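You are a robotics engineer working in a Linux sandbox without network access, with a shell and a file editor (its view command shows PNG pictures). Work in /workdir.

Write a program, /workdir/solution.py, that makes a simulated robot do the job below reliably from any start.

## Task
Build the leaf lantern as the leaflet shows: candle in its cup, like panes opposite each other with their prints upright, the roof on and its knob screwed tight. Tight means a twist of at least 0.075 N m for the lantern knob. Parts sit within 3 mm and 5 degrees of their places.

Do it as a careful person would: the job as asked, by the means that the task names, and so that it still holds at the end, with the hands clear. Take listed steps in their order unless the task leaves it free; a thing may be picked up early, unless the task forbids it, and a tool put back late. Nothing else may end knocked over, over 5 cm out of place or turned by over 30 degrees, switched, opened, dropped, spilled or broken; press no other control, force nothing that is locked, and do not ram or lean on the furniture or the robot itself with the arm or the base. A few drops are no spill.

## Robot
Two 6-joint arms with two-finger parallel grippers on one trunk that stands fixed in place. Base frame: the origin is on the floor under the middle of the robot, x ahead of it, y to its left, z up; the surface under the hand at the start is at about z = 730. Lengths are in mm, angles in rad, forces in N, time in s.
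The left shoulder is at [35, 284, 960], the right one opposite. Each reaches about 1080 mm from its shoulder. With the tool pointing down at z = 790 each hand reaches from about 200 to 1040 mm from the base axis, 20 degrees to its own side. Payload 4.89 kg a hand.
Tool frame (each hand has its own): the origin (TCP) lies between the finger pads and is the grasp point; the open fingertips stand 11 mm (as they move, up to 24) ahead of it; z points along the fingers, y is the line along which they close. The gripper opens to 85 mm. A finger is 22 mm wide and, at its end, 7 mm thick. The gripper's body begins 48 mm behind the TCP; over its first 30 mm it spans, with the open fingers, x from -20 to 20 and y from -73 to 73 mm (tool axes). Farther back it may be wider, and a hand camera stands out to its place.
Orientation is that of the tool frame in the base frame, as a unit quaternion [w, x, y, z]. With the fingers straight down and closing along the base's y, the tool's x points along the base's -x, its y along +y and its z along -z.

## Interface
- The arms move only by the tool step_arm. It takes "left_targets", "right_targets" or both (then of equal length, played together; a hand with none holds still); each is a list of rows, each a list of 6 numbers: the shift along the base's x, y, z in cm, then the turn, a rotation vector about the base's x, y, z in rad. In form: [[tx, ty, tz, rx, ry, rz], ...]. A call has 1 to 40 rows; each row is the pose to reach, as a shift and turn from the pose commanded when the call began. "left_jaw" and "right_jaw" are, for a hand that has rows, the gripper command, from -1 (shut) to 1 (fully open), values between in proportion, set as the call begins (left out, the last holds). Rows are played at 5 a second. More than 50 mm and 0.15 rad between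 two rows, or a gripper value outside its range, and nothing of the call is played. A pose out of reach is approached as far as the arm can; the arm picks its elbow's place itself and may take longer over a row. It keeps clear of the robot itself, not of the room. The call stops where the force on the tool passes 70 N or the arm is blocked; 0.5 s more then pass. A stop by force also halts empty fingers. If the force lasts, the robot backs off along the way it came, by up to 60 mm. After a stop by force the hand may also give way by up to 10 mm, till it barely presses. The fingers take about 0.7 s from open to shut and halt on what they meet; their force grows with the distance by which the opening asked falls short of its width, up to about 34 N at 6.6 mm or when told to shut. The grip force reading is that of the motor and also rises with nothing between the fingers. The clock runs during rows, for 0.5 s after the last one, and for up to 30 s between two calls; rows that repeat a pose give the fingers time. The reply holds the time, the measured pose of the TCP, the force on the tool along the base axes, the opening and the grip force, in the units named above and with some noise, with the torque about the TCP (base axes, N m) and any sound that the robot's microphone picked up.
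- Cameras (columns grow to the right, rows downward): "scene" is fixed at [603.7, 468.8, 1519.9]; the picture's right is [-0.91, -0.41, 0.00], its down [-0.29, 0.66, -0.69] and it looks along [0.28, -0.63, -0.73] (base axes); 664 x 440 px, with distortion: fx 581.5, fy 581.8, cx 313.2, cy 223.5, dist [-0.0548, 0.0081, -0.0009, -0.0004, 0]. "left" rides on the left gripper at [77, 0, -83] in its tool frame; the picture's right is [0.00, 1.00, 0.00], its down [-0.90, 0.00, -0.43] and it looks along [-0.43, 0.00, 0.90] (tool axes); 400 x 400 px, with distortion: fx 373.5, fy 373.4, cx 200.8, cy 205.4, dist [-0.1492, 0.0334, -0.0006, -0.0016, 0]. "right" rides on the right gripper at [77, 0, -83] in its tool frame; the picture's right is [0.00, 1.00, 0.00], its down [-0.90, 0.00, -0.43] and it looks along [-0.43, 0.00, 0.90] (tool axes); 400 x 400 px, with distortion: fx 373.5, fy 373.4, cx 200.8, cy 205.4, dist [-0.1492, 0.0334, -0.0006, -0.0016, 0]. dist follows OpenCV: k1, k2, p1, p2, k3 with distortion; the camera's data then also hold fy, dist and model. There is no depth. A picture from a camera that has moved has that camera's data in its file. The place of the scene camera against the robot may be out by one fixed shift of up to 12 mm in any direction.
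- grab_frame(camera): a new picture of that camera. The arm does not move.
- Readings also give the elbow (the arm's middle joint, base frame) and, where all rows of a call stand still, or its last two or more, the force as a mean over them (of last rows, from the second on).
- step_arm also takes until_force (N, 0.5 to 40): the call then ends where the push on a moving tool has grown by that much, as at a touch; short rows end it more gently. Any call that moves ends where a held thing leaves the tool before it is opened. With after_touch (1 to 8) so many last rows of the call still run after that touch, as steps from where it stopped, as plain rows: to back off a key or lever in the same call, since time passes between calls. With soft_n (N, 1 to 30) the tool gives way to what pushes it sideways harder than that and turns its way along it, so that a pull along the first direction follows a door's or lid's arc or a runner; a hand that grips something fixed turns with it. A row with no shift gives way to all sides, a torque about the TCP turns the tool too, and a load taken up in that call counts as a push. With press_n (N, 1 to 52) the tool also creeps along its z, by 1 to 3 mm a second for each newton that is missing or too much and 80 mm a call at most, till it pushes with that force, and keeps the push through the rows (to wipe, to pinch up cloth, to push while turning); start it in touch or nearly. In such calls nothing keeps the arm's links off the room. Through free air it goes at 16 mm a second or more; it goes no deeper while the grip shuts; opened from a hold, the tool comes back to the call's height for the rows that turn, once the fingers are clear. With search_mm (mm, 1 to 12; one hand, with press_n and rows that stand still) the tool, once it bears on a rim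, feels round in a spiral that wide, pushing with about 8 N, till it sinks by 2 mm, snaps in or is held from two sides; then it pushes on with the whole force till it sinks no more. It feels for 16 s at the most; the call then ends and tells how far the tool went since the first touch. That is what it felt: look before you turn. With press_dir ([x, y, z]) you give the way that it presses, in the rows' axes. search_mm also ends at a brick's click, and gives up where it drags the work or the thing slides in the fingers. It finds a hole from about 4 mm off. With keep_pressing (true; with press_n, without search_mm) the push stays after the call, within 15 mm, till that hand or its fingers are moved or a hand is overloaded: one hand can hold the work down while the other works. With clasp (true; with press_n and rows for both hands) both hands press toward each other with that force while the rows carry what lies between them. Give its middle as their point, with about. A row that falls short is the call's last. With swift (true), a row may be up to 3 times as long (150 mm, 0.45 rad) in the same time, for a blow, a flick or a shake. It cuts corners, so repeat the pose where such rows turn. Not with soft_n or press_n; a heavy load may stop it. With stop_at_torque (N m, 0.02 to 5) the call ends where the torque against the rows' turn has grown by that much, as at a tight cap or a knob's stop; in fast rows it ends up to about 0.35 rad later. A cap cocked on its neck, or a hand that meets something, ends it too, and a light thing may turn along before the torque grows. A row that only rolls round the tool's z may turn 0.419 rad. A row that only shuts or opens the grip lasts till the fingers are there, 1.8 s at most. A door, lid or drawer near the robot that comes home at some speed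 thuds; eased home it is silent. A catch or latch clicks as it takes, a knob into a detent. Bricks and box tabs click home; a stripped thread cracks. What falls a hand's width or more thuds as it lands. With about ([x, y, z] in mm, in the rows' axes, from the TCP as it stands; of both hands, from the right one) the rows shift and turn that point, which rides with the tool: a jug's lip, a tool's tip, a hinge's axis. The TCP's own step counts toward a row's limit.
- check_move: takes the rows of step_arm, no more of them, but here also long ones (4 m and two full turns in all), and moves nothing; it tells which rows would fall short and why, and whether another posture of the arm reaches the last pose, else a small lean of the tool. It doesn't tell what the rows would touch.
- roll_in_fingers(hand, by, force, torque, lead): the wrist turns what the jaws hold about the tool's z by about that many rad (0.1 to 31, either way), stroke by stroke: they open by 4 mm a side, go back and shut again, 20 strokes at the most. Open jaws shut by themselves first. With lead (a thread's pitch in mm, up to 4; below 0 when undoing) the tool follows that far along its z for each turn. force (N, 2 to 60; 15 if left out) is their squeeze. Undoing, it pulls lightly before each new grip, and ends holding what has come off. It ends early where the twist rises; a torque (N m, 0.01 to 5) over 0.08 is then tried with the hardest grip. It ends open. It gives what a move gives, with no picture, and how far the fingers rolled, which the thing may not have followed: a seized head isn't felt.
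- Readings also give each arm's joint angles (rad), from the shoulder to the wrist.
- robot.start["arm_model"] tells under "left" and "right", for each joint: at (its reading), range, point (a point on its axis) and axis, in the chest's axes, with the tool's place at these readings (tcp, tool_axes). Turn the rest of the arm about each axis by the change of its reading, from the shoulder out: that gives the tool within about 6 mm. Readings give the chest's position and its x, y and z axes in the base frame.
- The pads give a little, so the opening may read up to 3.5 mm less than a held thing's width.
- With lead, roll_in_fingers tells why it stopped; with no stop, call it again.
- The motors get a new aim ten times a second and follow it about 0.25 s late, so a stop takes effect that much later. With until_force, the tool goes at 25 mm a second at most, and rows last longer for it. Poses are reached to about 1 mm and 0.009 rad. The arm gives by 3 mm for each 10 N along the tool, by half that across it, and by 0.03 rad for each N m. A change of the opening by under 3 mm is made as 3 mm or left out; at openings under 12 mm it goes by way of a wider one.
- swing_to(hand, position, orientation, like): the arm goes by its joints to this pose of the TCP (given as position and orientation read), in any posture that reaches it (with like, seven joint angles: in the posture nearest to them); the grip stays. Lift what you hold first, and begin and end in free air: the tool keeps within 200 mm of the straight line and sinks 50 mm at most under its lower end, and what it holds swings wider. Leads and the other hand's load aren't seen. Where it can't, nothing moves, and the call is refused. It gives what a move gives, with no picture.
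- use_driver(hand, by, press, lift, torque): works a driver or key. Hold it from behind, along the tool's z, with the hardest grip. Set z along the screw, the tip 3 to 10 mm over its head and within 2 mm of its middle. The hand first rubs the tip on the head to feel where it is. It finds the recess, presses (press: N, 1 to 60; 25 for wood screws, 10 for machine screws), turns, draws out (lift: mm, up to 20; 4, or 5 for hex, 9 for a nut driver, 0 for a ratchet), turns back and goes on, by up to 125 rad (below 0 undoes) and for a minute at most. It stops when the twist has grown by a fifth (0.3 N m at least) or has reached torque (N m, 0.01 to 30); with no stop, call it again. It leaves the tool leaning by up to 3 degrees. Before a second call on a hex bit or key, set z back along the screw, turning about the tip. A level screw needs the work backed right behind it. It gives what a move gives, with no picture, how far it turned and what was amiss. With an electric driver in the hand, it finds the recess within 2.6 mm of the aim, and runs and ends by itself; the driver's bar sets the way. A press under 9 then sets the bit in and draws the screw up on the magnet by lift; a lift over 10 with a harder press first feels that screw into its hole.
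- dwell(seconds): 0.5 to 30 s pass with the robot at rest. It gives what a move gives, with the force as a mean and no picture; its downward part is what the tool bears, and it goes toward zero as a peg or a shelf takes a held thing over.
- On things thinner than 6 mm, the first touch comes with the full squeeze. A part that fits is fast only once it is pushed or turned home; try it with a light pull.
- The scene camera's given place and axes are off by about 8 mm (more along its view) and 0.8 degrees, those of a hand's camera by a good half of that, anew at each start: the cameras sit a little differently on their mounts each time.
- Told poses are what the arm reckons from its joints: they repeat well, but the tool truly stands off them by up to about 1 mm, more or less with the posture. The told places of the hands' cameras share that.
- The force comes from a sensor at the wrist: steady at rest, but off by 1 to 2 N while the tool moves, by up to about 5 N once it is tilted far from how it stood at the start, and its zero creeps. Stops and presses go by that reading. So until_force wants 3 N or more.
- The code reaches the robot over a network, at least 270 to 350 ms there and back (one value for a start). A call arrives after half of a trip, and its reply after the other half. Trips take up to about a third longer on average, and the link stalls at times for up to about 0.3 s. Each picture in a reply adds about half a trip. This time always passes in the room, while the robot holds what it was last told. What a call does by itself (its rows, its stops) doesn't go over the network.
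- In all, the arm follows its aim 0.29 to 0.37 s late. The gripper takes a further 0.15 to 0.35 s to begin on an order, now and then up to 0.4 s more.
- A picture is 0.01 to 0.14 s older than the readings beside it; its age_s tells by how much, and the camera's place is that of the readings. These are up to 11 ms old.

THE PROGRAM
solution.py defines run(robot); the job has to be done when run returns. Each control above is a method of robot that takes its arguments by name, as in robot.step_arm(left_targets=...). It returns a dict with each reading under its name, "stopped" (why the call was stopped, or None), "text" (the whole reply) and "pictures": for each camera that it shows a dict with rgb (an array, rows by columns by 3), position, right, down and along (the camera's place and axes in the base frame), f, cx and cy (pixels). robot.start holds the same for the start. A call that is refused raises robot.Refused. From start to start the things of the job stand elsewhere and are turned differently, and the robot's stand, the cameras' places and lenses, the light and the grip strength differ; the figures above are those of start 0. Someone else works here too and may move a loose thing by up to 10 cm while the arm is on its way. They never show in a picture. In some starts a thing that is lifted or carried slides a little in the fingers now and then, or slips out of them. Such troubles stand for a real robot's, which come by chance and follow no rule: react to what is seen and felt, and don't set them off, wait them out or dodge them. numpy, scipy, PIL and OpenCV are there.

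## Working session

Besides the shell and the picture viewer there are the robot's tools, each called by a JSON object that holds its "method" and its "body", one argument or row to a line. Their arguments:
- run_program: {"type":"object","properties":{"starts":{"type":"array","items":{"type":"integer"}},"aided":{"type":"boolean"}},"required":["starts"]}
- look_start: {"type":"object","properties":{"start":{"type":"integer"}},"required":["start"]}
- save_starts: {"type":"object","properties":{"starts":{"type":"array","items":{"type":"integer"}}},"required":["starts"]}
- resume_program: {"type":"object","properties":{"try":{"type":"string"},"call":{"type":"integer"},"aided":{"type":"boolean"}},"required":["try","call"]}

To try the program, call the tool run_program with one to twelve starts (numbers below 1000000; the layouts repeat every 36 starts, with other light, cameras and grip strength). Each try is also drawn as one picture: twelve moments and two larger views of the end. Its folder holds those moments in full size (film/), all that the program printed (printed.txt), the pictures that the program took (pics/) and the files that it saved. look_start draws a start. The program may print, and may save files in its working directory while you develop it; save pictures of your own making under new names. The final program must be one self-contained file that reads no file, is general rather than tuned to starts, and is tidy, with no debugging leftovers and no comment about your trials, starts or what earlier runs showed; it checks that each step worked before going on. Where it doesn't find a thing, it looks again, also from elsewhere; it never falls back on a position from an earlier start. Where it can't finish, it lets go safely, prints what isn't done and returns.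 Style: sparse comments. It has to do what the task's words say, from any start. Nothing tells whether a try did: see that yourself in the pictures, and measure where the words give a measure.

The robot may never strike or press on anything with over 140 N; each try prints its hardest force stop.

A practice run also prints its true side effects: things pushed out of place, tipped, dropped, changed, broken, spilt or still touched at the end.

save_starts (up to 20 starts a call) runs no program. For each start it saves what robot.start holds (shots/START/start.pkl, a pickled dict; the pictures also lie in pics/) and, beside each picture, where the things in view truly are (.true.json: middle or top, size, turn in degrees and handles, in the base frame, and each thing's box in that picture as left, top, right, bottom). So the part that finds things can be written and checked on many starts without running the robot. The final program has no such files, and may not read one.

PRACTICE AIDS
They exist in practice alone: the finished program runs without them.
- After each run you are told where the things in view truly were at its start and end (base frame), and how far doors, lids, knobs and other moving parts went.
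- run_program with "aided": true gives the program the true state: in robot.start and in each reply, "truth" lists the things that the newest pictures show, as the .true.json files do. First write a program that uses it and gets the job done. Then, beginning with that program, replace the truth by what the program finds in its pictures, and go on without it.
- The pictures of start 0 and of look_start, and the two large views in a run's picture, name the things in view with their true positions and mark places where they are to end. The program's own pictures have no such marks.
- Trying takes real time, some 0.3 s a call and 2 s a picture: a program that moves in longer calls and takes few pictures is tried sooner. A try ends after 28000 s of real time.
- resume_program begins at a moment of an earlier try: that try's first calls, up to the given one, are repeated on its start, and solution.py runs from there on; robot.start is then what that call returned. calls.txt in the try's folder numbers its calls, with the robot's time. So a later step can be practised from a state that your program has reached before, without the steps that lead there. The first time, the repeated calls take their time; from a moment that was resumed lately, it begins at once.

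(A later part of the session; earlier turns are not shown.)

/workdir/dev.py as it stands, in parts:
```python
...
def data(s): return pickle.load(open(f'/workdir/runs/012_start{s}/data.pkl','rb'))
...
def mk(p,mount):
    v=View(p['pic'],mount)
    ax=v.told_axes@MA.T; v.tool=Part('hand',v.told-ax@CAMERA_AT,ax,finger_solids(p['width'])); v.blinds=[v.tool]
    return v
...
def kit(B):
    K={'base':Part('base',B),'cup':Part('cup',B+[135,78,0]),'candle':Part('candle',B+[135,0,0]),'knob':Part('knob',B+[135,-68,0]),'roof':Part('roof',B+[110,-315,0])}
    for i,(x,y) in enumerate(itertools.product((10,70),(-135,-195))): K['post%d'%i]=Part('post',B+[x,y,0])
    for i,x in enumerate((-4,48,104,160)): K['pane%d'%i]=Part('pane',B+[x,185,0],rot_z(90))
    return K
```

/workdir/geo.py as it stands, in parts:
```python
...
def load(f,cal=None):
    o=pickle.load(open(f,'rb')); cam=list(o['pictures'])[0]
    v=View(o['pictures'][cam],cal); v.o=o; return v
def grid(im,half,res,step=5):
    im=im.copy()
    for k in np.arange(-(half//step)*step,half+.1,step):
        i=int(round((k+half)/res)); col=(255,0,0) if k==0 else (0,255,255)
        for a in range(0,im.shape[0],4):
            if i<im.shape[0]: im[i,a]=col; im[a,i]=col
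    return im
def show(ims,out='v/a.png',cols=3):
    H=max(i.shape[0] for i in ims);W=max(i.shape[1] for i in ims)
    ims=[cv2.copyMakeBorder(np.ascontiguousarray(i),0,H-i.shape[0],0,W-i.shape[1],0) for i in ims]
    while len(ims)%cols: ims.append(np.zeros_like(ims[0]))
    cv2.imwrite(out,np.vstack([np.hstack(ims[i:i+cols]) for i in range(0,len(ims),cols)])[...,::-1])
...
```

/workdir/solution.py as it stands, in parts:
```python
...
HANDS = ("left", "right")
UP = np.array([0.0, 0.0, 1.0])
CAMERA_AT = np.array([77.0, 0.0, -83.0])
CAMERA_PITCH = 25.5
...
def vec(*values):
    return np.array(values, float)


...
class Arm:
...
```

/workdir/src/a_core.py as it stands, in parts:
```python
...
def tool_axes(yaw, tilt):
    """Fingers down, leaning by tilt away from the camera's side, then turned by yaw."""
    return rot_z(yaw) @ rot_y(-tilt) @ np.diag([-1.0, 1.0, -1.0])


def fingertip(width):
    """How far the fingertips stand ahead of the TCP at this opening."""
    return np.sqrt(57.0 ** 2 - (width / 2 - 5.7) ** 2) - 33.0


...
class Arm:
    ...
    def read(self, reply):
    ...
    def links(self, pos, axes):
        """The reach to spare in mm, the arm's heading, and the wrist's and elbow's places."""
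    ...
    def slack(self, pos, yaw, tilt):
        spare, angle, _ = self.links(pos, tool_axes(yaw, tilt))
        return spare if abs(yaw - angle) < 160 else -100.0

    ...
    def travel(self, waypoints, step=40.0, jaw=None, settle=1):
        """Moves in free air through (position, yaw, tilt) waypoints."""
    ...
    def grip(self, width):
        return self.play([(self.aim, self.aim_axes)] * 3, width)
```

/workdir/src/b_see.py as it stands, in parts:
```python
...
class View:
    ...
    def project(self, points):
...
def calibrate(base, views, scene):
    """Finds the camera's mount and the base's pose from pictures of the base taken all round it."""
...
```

View /workdir/v/a.png

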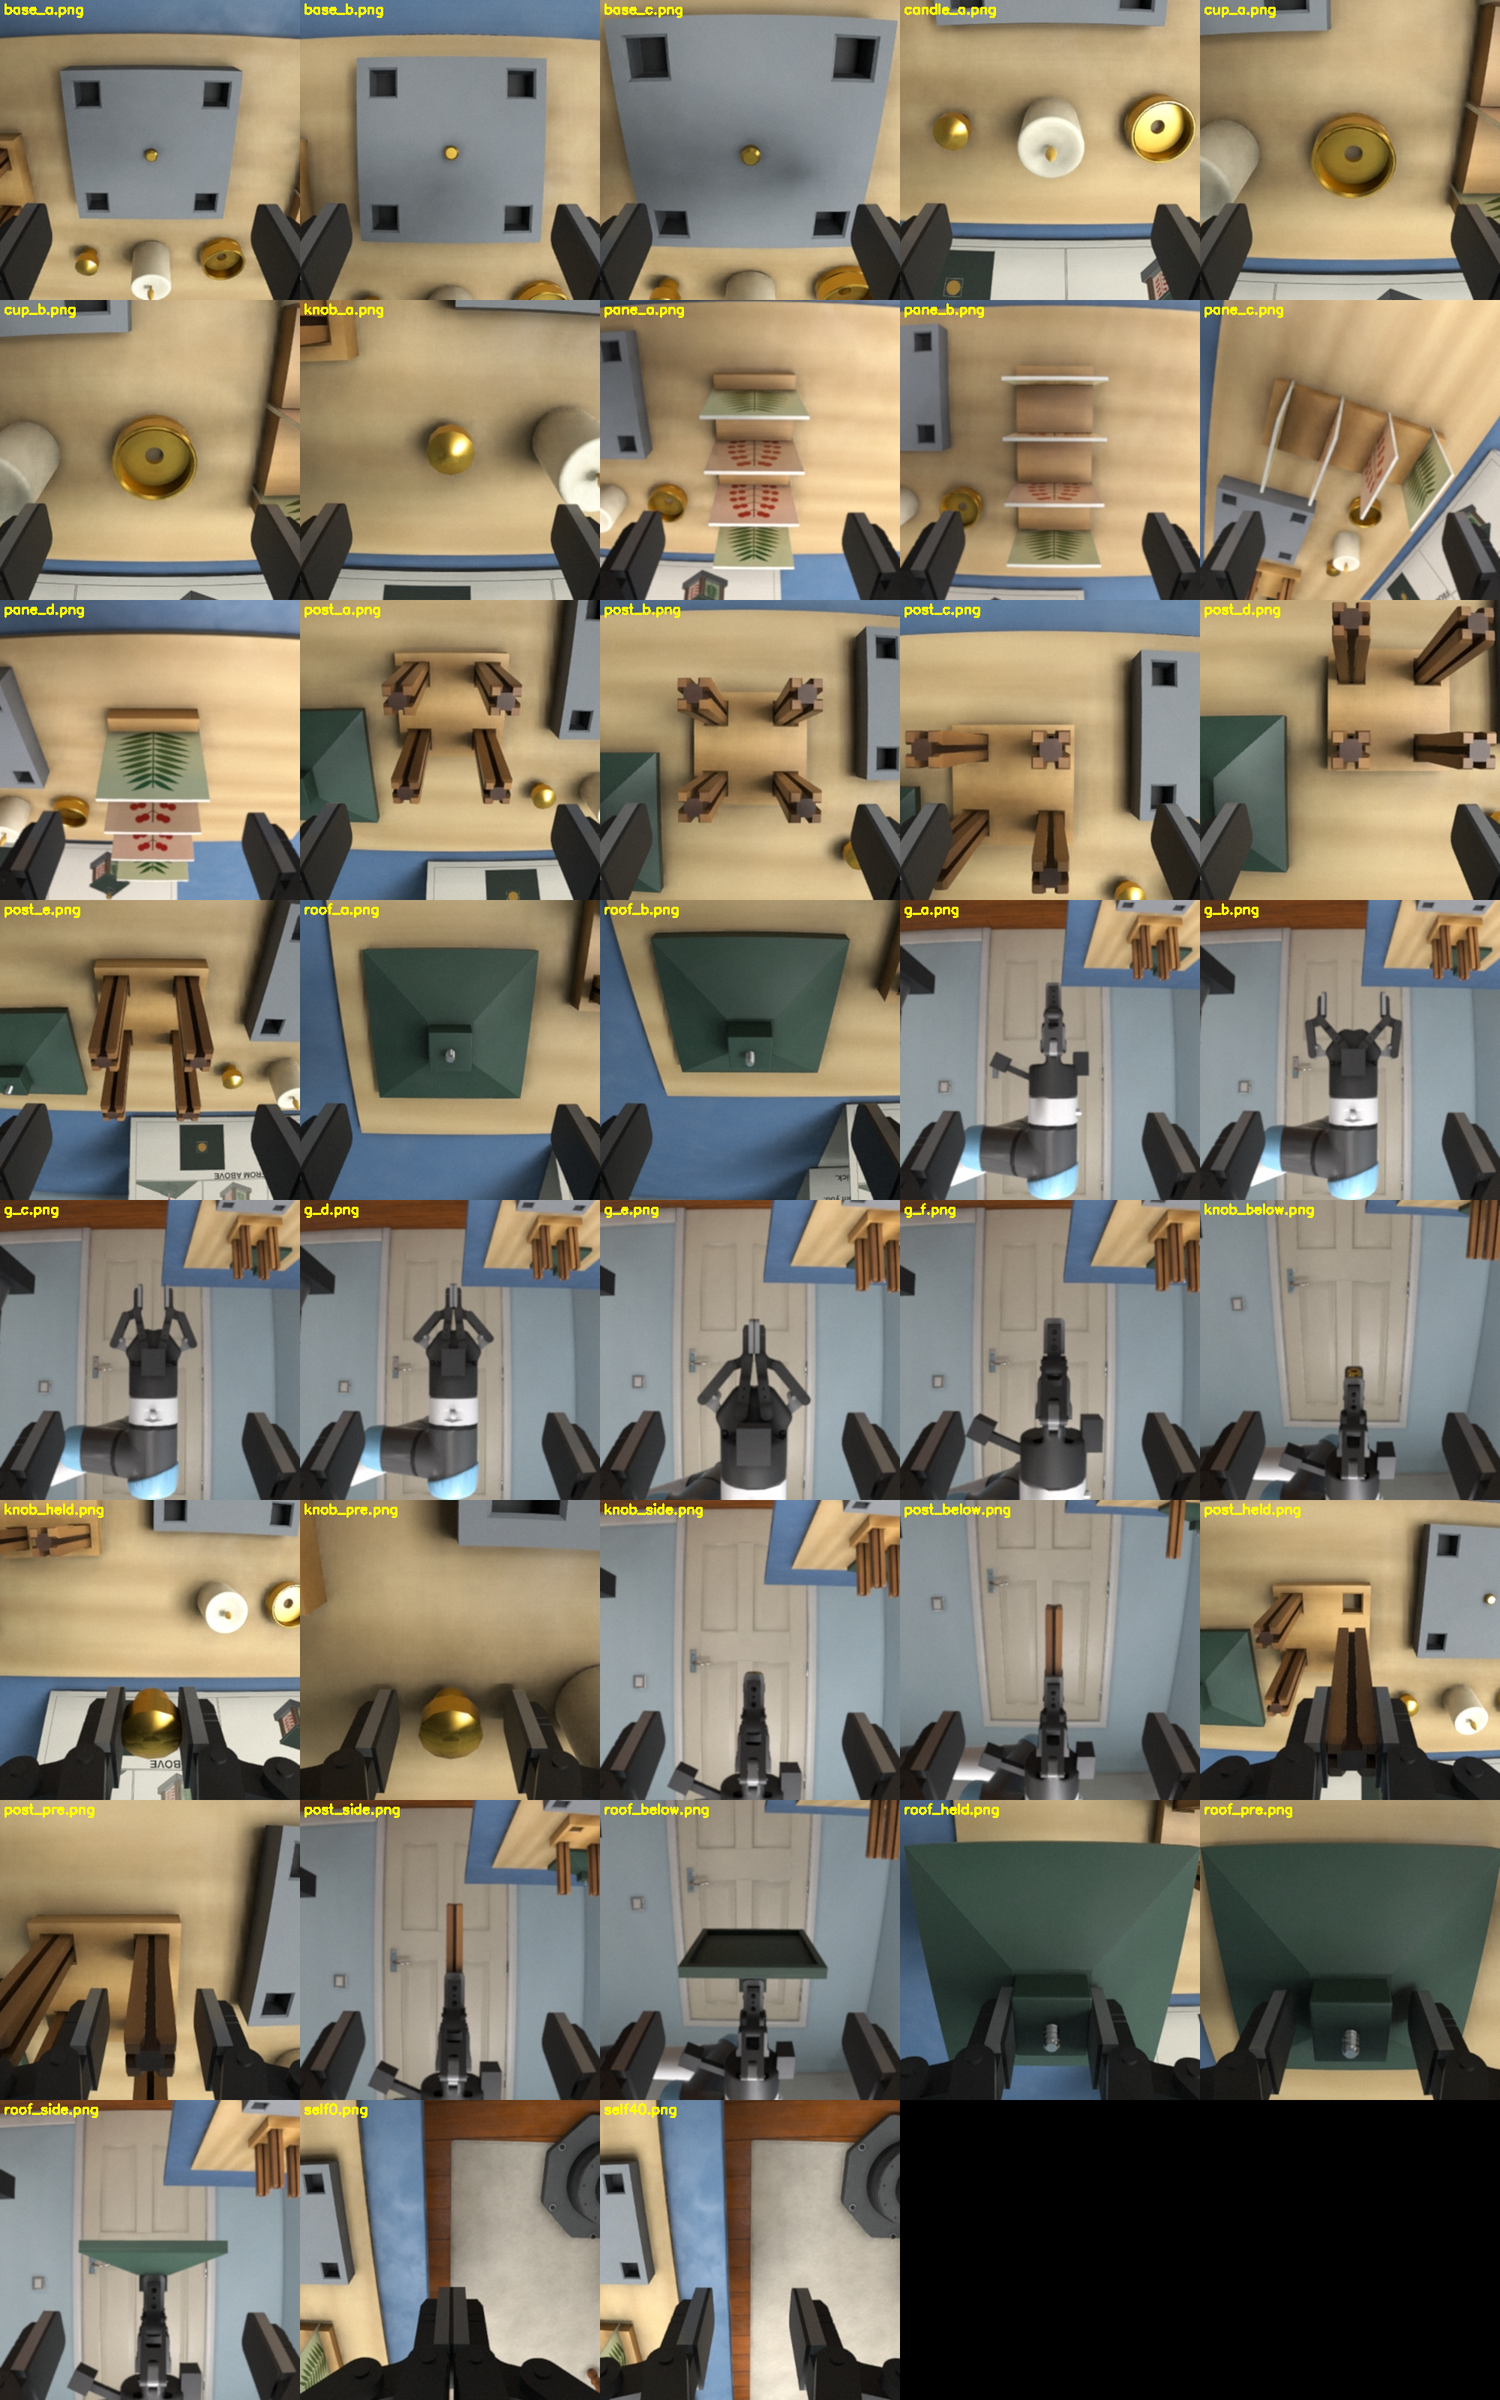

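```bash
cd /workdir && cat > src/dev_shape.py <<'E'
import pickle
def run(robot):
    arms = {h: Arm(robot, h) for h in HANDS}
    B = np.array([t for t in robot.start['truth'] if 'candle' in t['name']][0]['centre']) - [135., 0, 0]; B[2] = 741
    out = {'B': B, 'pics': {}}
    def shot(a, name, **k):
        o = robot.grab_frame(camera=a.name)
        out['pics'][name] = dict(pic=o['pictures'][a.name], pos=a.pos, axes=a.axes, width=a.width, hand=a.name, **k)
    def look(a, target, dist, yaw, tilt, name, row=-6, low=885, **k):
        for t in np.arange(tilt, 80, 3):
            R = tool_axes(yaw, t); ang = np.radians(CAMERA_PITCH + row)
            p = target - R @ vec(-np.sin(ang), 0, np.cos(ang)) * dist - R @ CAMERA_AT
            if a.slack(p, yaw, t) > 10: break
        p[2] = max(p[2], low)
        s = a.travel([(p, yaw, t)], settle=4)
        print(name, np.round(p), yaw, t, s)
        shot(a, name, **k)
    L, R = arms['left'], arms['right']
    R.travel([(vec(520, -430, 1050), 0, 0)])
    for a, s in ((L, -1), (R, 1)):
        top = B + [0, 0, 26]
        look(a, top, 330, 0, 0, a.name + '_cal0')
        look(a, top, 235, -s * 70, 0, a.name + '_cal1')
        look(a, top, 215, s * 20, -15, a.name + '_cal2')
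        look(a, top, 235, s * 105, 0, a.name + '_cal3')
        look(a, top, 270, s * 20, 22, a.name + '_cal4')
        if a is L: L.travel([(vec(520, 430, 1050), 0, 0)])
    P = B + [10, -135, 110]
    R.travel([(R.pos + [0, 0, 60], 0, 0)])
    look(R, P, 135, 0, 0, 'ptop0', row=-20, low=875)
    look(R, P, 140, 0, 25, 'ptop1', row=-5, low=870)
    for name, hand, at, z, yaw, tilt, op in (('knob', R, (135, -68), 759, 0, 15, 42), ('cup', R, (135, 78), 754, 0, 15, 62), ('candle', R, (135, 0), 778, 0, 15, 56), ('post', R, (10, -135), 832, 0, 0, 34), ('roof', R, (110, -315), 785, 0, 0, 50)):
        G = vec(B[0] + at[0], B[1] + at[1], z); ax = tool_axes(yaw, tilt)
        w = dict(knob=25, cup=47, candle=40, post=18, roof=30)[name]
        p = G - ax[:, 2] * (fingertip(w) - 8)
        R.travel([(vec(*R.pos[:2], 960), R.yaw, R.tilt), (vec(*p[:2], 960), yaw, tilt), (p + [0, 0, 60], yaw, tilt)], jaw=op, settle=4)
        shot(R, name + '_above')
        R.travel([(p, yaw, tilt)], step=12, settle=4); shot(R, name + '_pre')
        R.grip(0); R.grip(0); p = R.aim.copy(); shot(R, name + '_shut')
        R.travel([(vec(*p[:2], 1010), yaw, tilt)], step=25, settle=3); shot(R, name + '_held')
        Q = vec(640, 0, 1060)
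        R.travel([(Q + [0, -60, 0], 90, tilt), (Q, 90, tilt)], settle=3)
        foot = R.pos + R.axes @ ax.T @ (vec(G[0], G[1], 741) - p)
        mid = foot + [0, 0, dict(knob=14, cup=10, candle=30, post=90, roof=45)[name]]
        dist = dict(knob=150, cup=150, candle=150, post=150, roof=170)[name]
        L.travel([(vec(620, 330, 1060), -90, 45)])
        look(L, mid, dist, -90, 55, name + '_side', row=-9.5 - 0, foot=foot)
        L.travel([(vec(620, 330, 1060), -90, 45)])
        R.travel([(Q + [0, -60, 0], 0, tilt), (vec(*p[:2], 1010), yaw, tilt), (p + [0, 0, 25], yaw, tilt)])
        R.travel([(p + [0, 0, 0.3], yaw, tilt)], step=4, settle=2); R.grip(op)
        R.travel([(vec(*p[:2], 960), yaw, tilt)])
    pickle.dump(out, open('data.pkl', 'wb'))
E
cat > /tmp/chk.py <<'E'
exec(open('/workdir/dev.py').read())
class Rb: start=pickle.load(open('/workdir/shots/3/start.pkl','rb'))
L=Arm(Rb,'left'); R=Arm(Rb,'right')
for tilt,row in ((55,-9.5),(55,0),(64.5,0),(75,-10.5),(45,-15)):
    Rm=tool_axes(-90,tilt); ang=np.radians(CAMERA_PITCH+row)
    p=vec(640,0,1050)-Rm@vec(-np.sin(ang),0,np.cos(ang))*150-Rm@CAMERA_AT
    print(tilt,row,p,'cam',p+Rm@CAMERA_AT,'tip',p+Rm[:,2]*11,L.slack(p,-90,tilt),np.array(L.links(p,Rm)[2]).round().tolist())
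print(np.array(R.links(vec(640,0,1060),tool_axes(90,15))[2]).round().tolist())
E
python3 /tmp/chk.py
```

```text
55 -9.5 [ 640.     29.67 1114.3 ] cam [ 640.    141.83 1098.84] tip [ 640.     20.66 1107.99] 246.94907623807455 [[640.0, 228.0, 1253.0], [541.0, 238.0, 1239.0], [555.0, 371.0, 1239.0], [185.0, 408.0, 1366.0]]
55 0 [ 640.     35.79 1090.23] cam [ 640.    147.94 1074.76] tip [ 640.     26.78 1083.92] 259.58794410267865 [[640.0, 234.0, 1229.0], [541.0, 243.0, 1217.0], [553.0, 376.0, 1217.0], [191.0, 408.0, 1364.0]]
64.5 0 [ 640.     41.94 1083.77] cam [ 640.  150. 1050.] tip [ 640.     32.01 1079.03] 283.28280178427667 [[640.0, 260.0, 1188.0], [540.0, 265.0, 1179.0], [546.0, 399.0, 1179.0], [200.0, 414.0, 1361.0]]
75 -10.5 [ 640.     49.9  1102.89] cam [ 640.  150. 1050.] tip [ 640.     39.27 1100.05] 294.97216878938457 [[640.0, 284.0, 1166.0], [540.0, 284.0, 1164.0], [540.0, 418.0, 1164.0], [201.0, 419.0, 1361.0]]
45 -15 [ 640.     10.48 1130.72] cam [ 640.    123.62 1134.96] tip [ 640.      2.7  1122.94] 209.02319650170523 [[640.0, 182.0, 1302.0], [543.0, 199.0, 1285.0], [566.0, 331.0, 1285.0], [188.0, 397.0, 1365.0]]
[[640.0, -63.0, 1294.0], [547.0, -97.0, 1284.0], [593.0, -223.0, 1284.0], [230.0, -357.0, 1345.0]]
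```

```bash
cd /workdir && python3 - <<'E'
s=open('src/dev_shape.py').read()
i=s.index("        Q = vec(640, 0, 1060)"); j=s.index("        R.travel([(p + [0, 0, 0.3]")
s=s[:i]+"""        R.travel([(vec(B[0] - 10, B[1], 960), yaw, tilt), (vec(B[0] - 10, B[1], p[2] + 26 + 22), yaw, tilt)], settle=4); shot(R, name + '_hover')
        R.travel([(vec(*R.pos[:2], 1010), yaw, tilt), (vec(*p[:2], 1010), yaw, tilt), (p + [0, 0, 30], yaw, tilt)], settle=2)
"""+s[j:]
s=s.replace("        print(name, np.round(p), yaw, t, s)\n","")
s=s.replace("    pickle.dump","""    R.travel([(vec(520, -430, 1050), 0, 0)])
    G = B + [48, 185, 73]; p = G + [0, 0, fingertip(3) - 8]
    L.travel([(vec(*p[:2], 1000), -90, 0), (p + [0, 0, 60], -90, 0)], jaw=24, settle=4); shot(L, 'pane_above')
    L.travel([(p, -90, 0)], step=12, settle=4); shot(L, 'pane_pre'); L.grip(0); L.grip(0); shot(L, 'pane_shut')
    L.travel([(p + [0, 0, 120], -90, 0)], step=15, settle=4); shot(L, 'pane_held')
    pickle.dump""")
open('src/dev_shape.py','w').write(s)
E
cat src/a_core.py src/dev_shape.py > solution.py
```

```text
(no output)
```

{"method": "run_program", "body": {
  "starts": [3],
  "aided": true
}}

```text
start 3: the program ran to its end; ended at 251 s after 114 calls; force stops 0; side effects: lantern knob on the floor; lantern berry0 is still touched; picture: runs/013_start3/film.png
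truly, at the start (base frame, mm): lantern cup middle [877.0, 103.0, 751.0], turned -90.0 degrees; battery candle middle [877.0, 25.0, 772.0], turned -90.0 degrees; grooved post middle [752.0, -110.0, 796.0], turned -90.0 degrees; grooved post middle [752.0, -170.0, 796.0], turned -90.0 degrees; grooved post middle [812.0, -110.0, 796.0], turned -90.0 degrees; grooved post middle [812.0, -170.0, 796.0], turned -90.0 degrees; fern pane middle [738.0, 210.0, 785.0], turned -90.0 degrees; fern pane middle [902.0, 210.0, 785.0], turned -90.0 degrees; berry pane middle [790.0, 210.0, 785.0], turned -90.0 degrees; berry pane middle [846.0, 210.0, 785.0], turned -90.0 degrees; lantern roof middle [852.0, -290.0, 772.0], turned -90.0 degrees; lantern knob middle [877.0, -43.0, 755.0], turned -90.0 degrees; slate lantern base middle [742.0, 25.0, 757.0], turned -90.0 degrees; lantern board middle [812.0, 25.0, 744.0], turned -90.0 degrees
truly, at the end (base frame, mm): lantern cup middle [876.0, 102.0, 751.0], turned -95.0 degrees; battery candle middle [876.0, 25.0, 772.0], turned -90.0 degrees; grooved post middle [753.0, -110.0, 796.0], turned -90.0 degrees; grooved post middle [752.0, -170.0, 796.0], turned -90.0 degrees; grooved post middle [812.0, -110.0, 796.0], turned -90.0 degrees; grooved post middle [812.0, -170.0, 796.0], turned -90.0 degrees; fern pane middle [738.0, 210.0, 785.0], turned -90.0 degrees; fern pane middle [902.0, 210.0, 785.0], turned -90.0 degrees; berry pane middle [789.0, 209.0, 906.0], turned -90.0 degrees; berry pane middle [845.0, 210.0, 785.0], turned -90.0 degrees; lantern roof middle [852.0, -291.0, 772.0], turned -90.0 degrees; lantern knob middle [502.0, 63.0, 16.0], turned -82.0 degrees; slate lantern base middle [742.0, 25.0, 757.0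], turned -90.0 degrees; lantern board middle [812.0, 25.0, 744.0], turned -90.0 degrees; lantern leaflet middle [1093.0, 39.0, 863.0], turned -90.0 degrees
```

```bash
cd /workdir && sed -n 28,60p runs/013_start3/calls.txt | cut -c1-260; cat > /tmp/m3.py <<'E'
exec(open('/workdir/dev.py').read())
d=pickle.load(open('/workdir/runs/013_start3/data.pkl','rb'))['pics']
ims=[]
for k in ('knob','cup','candle','post','roof'):
    for n in ('above','pre','shut','held','hover'):
        p=d[k+'_'+n]; ims.append(cv2.resize(p['pic']['rgb'],(300,300),interpolation=cv2.INTER_AREA)); print(k,n,p['pos'],p['width'],end=' | ')
    print()
show(ims,'v/a.png',5)
E
python3 /tmp/m3.py
```

```text
28 63.8 s step_arm
29 64.0 s grab_frame
30 67.1 s step_arm
31 67.4 s grab_frame
32 69.5 s step_arm
33 71.0 s step_arm
34 71.4 s grab_frame
35 75.0 s step_arm
36 75.3 s grab_frame
37 79.0 s step_arm
38 79.3 s grab_frame
39 81.0 s step_arm
40 89.9 s step_arm
41 95.3 s step_arm
42 97.4 s step_arm
43 99.6 s step_arm
44 102.2 s step_arm
45 102.5 s grab_frame
46 107.8 s step_arm
47 108.1 s grab_frame
48 110.8 s step_arm
49 112.4 s step_arm
50 112.7 s grab_frame
51 115.0 s step_arm
52 115.2 s grab_frame
53 119.0 s step_arm
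54 119.3 s grab_frame
55 122.5 s step_arm
56 131.4 s step_arm
57 137.2 s step_arm
58 139.1 s step_arm
59 140.9 s step_arm
60 142.7 s step_arm
knob above [873.4 -42.9 834.2] 42.6 | knob pre [873.1 -43.3 774.3] 42.6 | knob shut [873.1 -43.3 774.6] 24.7 | knob held [ 872.6  -43.2 1009.4] 24.7 | knob hover [732.6  24.9 822.5] 24.7 | 
cup above [872.1  72.1 959.1] 61.9 | cup pre [873.6 103.3 767.2] 61.9 | cup shut [873.7 103.1 767.3] 46.7 | cup held [872.2 101.7 887.6] 46.7 | cup hover [732.4  25.3 815. ] 46.7 | 
candle above [870.1 100.9 903.3] 55.9 | candle pre [874.   25.1 791.6] 55.9 | candle shut [873.9  25.3 791.8] 39.5 | candle held [ 873.3   24.2 1009.5] 39.5 | candle hover [731.9  25.8 839.8] 39.5 | 
post above [ 752.  -109.9  907.5] 33.8 | post pre [ 751.5 -110.1  848.1] 33.8 | post shut [ 751.5 -110.1  848.1] 17.9 | post held [ 751.7 -109.8 1010. ] 17.9 | post hover [732.5  25.3 895.9] 17.9 | 
roof above [ 852.2 -290.2  860.1] 50.2 | roof pre [ 851.7 -290.4  800.2] 50.2 | roof shut [ 851.6 -290.4  800.4] 30.0 | roof held [ 852.1 -289.8 1009.6] 30.0 | roof hover [731.9  25.2 848.3] 30.0 | 
```

View /workdir/v/a.png

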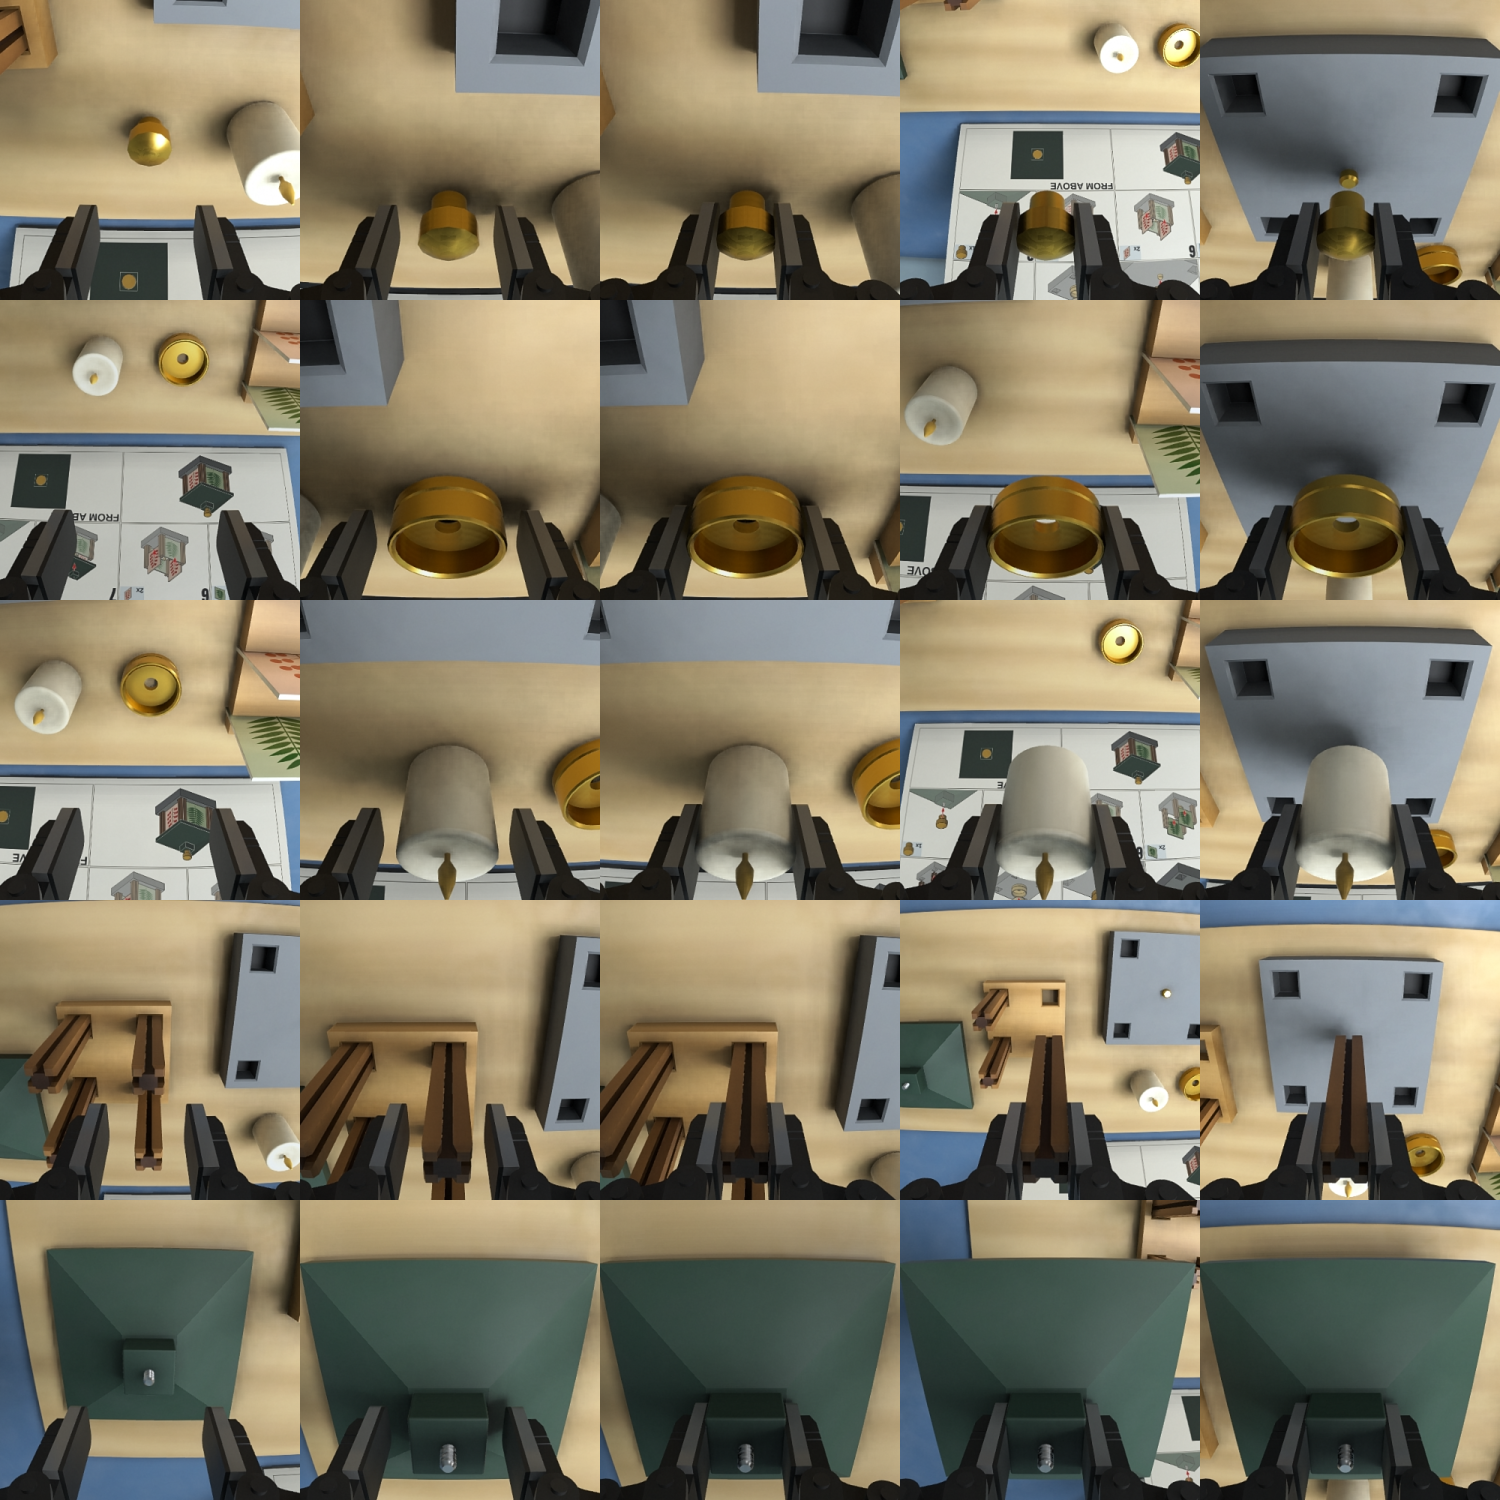

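```bash
cd /workdir && ls runs/013_start3 runs/013_start3/film && cat runs/013_start3/printed.txt | head; sed -n 60,116p runs/013_start3/calls.txt | awk '{printf "%s:%s:%s ",$1,$2,substr($4,1,1)}'
```

```text
runs/013_start3:
calls.txt
data.pkl
film
film.png
pics
printed.txt
solution.py

runs/013_start3/film:
00_0s.png
01_20s.png
02_42s.png
03_57s.png
04_75s.png
05_95s.png
06_115s.png
07_139s.png
08_164s.png
09_185s.png
10_219s.png
11_251s.png
60:142.7:s 61:143.0:g 62:147.2:s 63:147.5:g 64:149.8:s 65:151.4:s 66:151.6:g 67:155.1:s 68:155.5:g 69:159.0:s 70:159.3:g 71:163.6:s 72:166.5:s 73:168.7:s 74:170.8:s 75:174.2:s 76:174.5:g 77:177.4:s 78:177.6:g 79:179.7:s 80:181.3:s 81:181.6:g 82:184.7:s 83:184.9:g 84:188.0:s 85:188.3:g 86:192.0:s 87:195.0:s 88:197.1:s 89:198.9:s 90:203.2:s 91:203.5:g 92:206.4:s 93:206.7:g 94:208.8:s 95:210.4:s 96:210.6:g 97:214.1:s 98:214.4:g 99:218.7:s 100:219.0:g 101:224.2:s 102:227.2:s 103:229.1:s 104:231.1:s 105:234.2:s 106:239.1:s 107:239.4:g 108:242.5:s 109:242.8:g 110:245.1:s 111:246.7:s 112:246.9:g 113:250.6:s 114:250.9:g 
```

View /workdir/runs/013_start3/film.png

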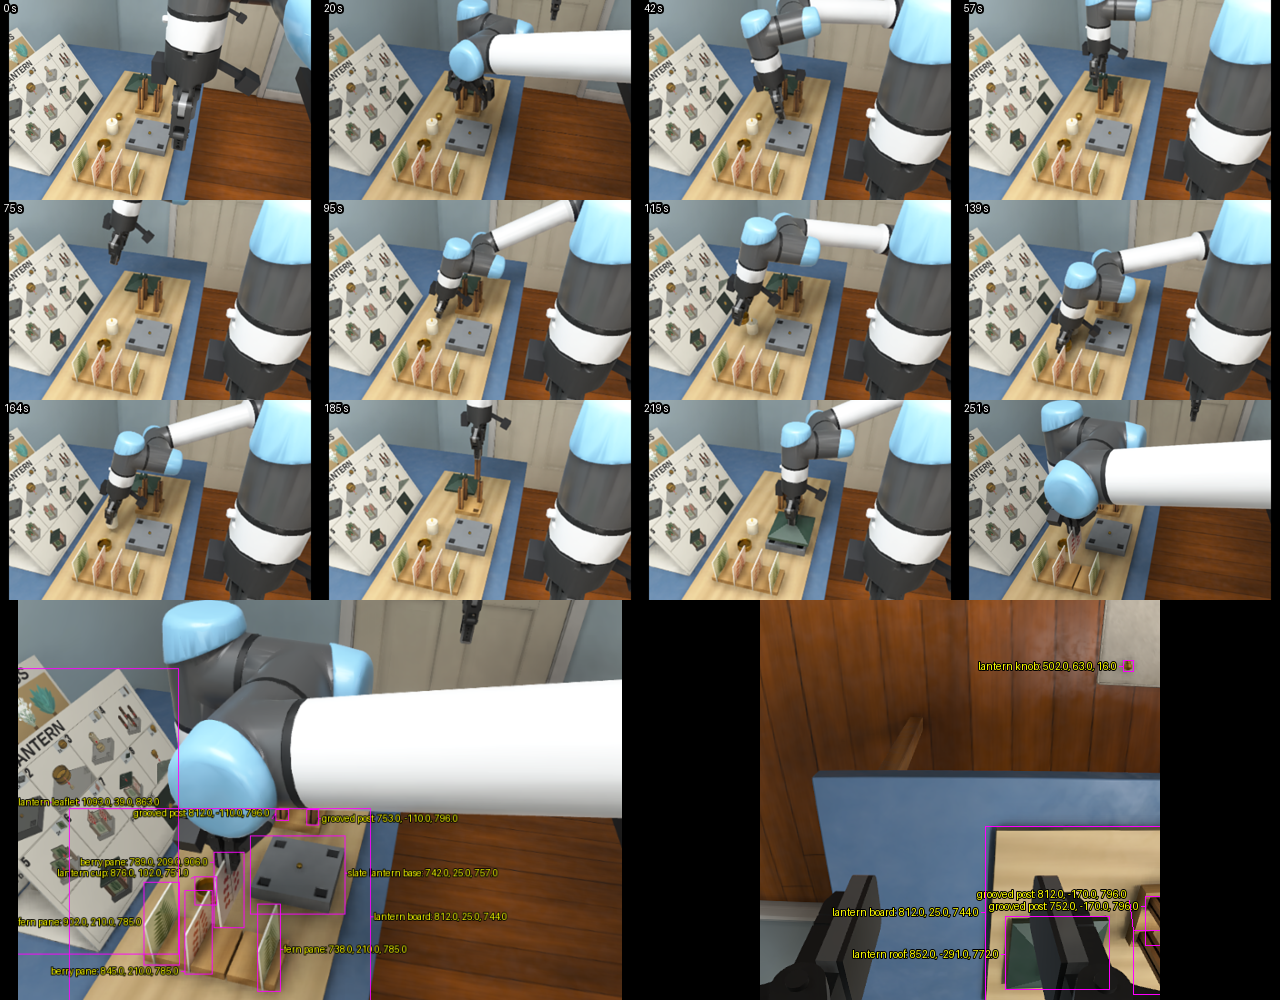

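```bash
cd /workdir && cat > /tmp/m4.py <<'E'
exec(open('/workdir/dev.py').read())
D=pickle.load(open('/workdir/runs/013_start3/data.pkl','rb')); d=D['pics']; B=D['B']
cal={}
for h in HANDS:
    mount=np.zeros(6); K=kit(B); base=K['base']
    vs=[mk(d[f'{h}_cal{i}'],mount) for i in range(5)]
    q=calibrate(base,vs,list(K.values())); cal[h]=mount,base.pos-B
    print(h,mount[:3],np.degrees(mount[3:]),base.pos-B,q)
pickle.dump(cal,open('/tmp/cal13.pkl','wb'))
from geo import grid
def plane(v,c,e1,e2,half,res,gr=5,gam=.7):
    g=np.arange(-half,half+1e-6,res); A,Z=np.meshgrid(g,-g)
    P=c+A[...,None]*e1+Z[...,None]*e2
    im=cv2.remap(v.rgb,v.project(P).astype(np.float32),None,cv2.INTER_CUBIC).clip(0,255)
    return grid((255*(im/255.)**gam).astype(np.uint8),half,res,gr)
m,off=cal['right']; K=kit(B+off); X,Y=np.eye(3)[:2]
ims=[]
v=mk(d['ptop0'],m); ims.append(plane(v,K['post0'].pos+[0,0,110],-Y,X,12.5,.05,2.5))
v=mk(d['ptop1'],m); ims.append(plane(v,K['post0'].pos+[-9,0,100],-Y,UP,12.5,.05,2.5))
v=mk(d['post_pre'],m); ims.append(plane(v,K['post0'].pos+[0,0,110],-Y,X,12.5,.05,2.5,.5))
v=mk(d['knob_pre'],m); ims.append(plane(v,K['knob'].pos+[0,0,15],-Y,UP,25,.1,5))
v=mk(d['cup_pre'],m); ims.append(plane(v,K['cup'].pos+[0,0,10],-Y,UP,31.25,.125,5))
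v=mk(d['candle_pre'],m); ims.append(plane(v,K['candle'].pos+[0,0,35],-Y,UP,50,.2,5))
v=mk(d['roof_pre'],m); ims.append(plane(v,K['roof'].pos+[-15,0,45],-Y,UP,25,.1,5,.5))
v=mk(d['roof_pre'],m); ims.append(plane(v,K['roof'].pos+[0,0,55],-Y,UP,12.5,.05,2.5,.5))
show(ims,'v/a.png',4)
E
python3 /tmp/m4.py
```

```text
left [-1.91  5.56  2.54] [ 0.04 -0.07  0.44] [0.64 0.01 0.5 ] 0.9876543209876543
right [ 2.16 -4.79  6.28] [ 0.23 -0.21 -0.31] [0.67 0.37 1.31] 0.9691358024691358
```

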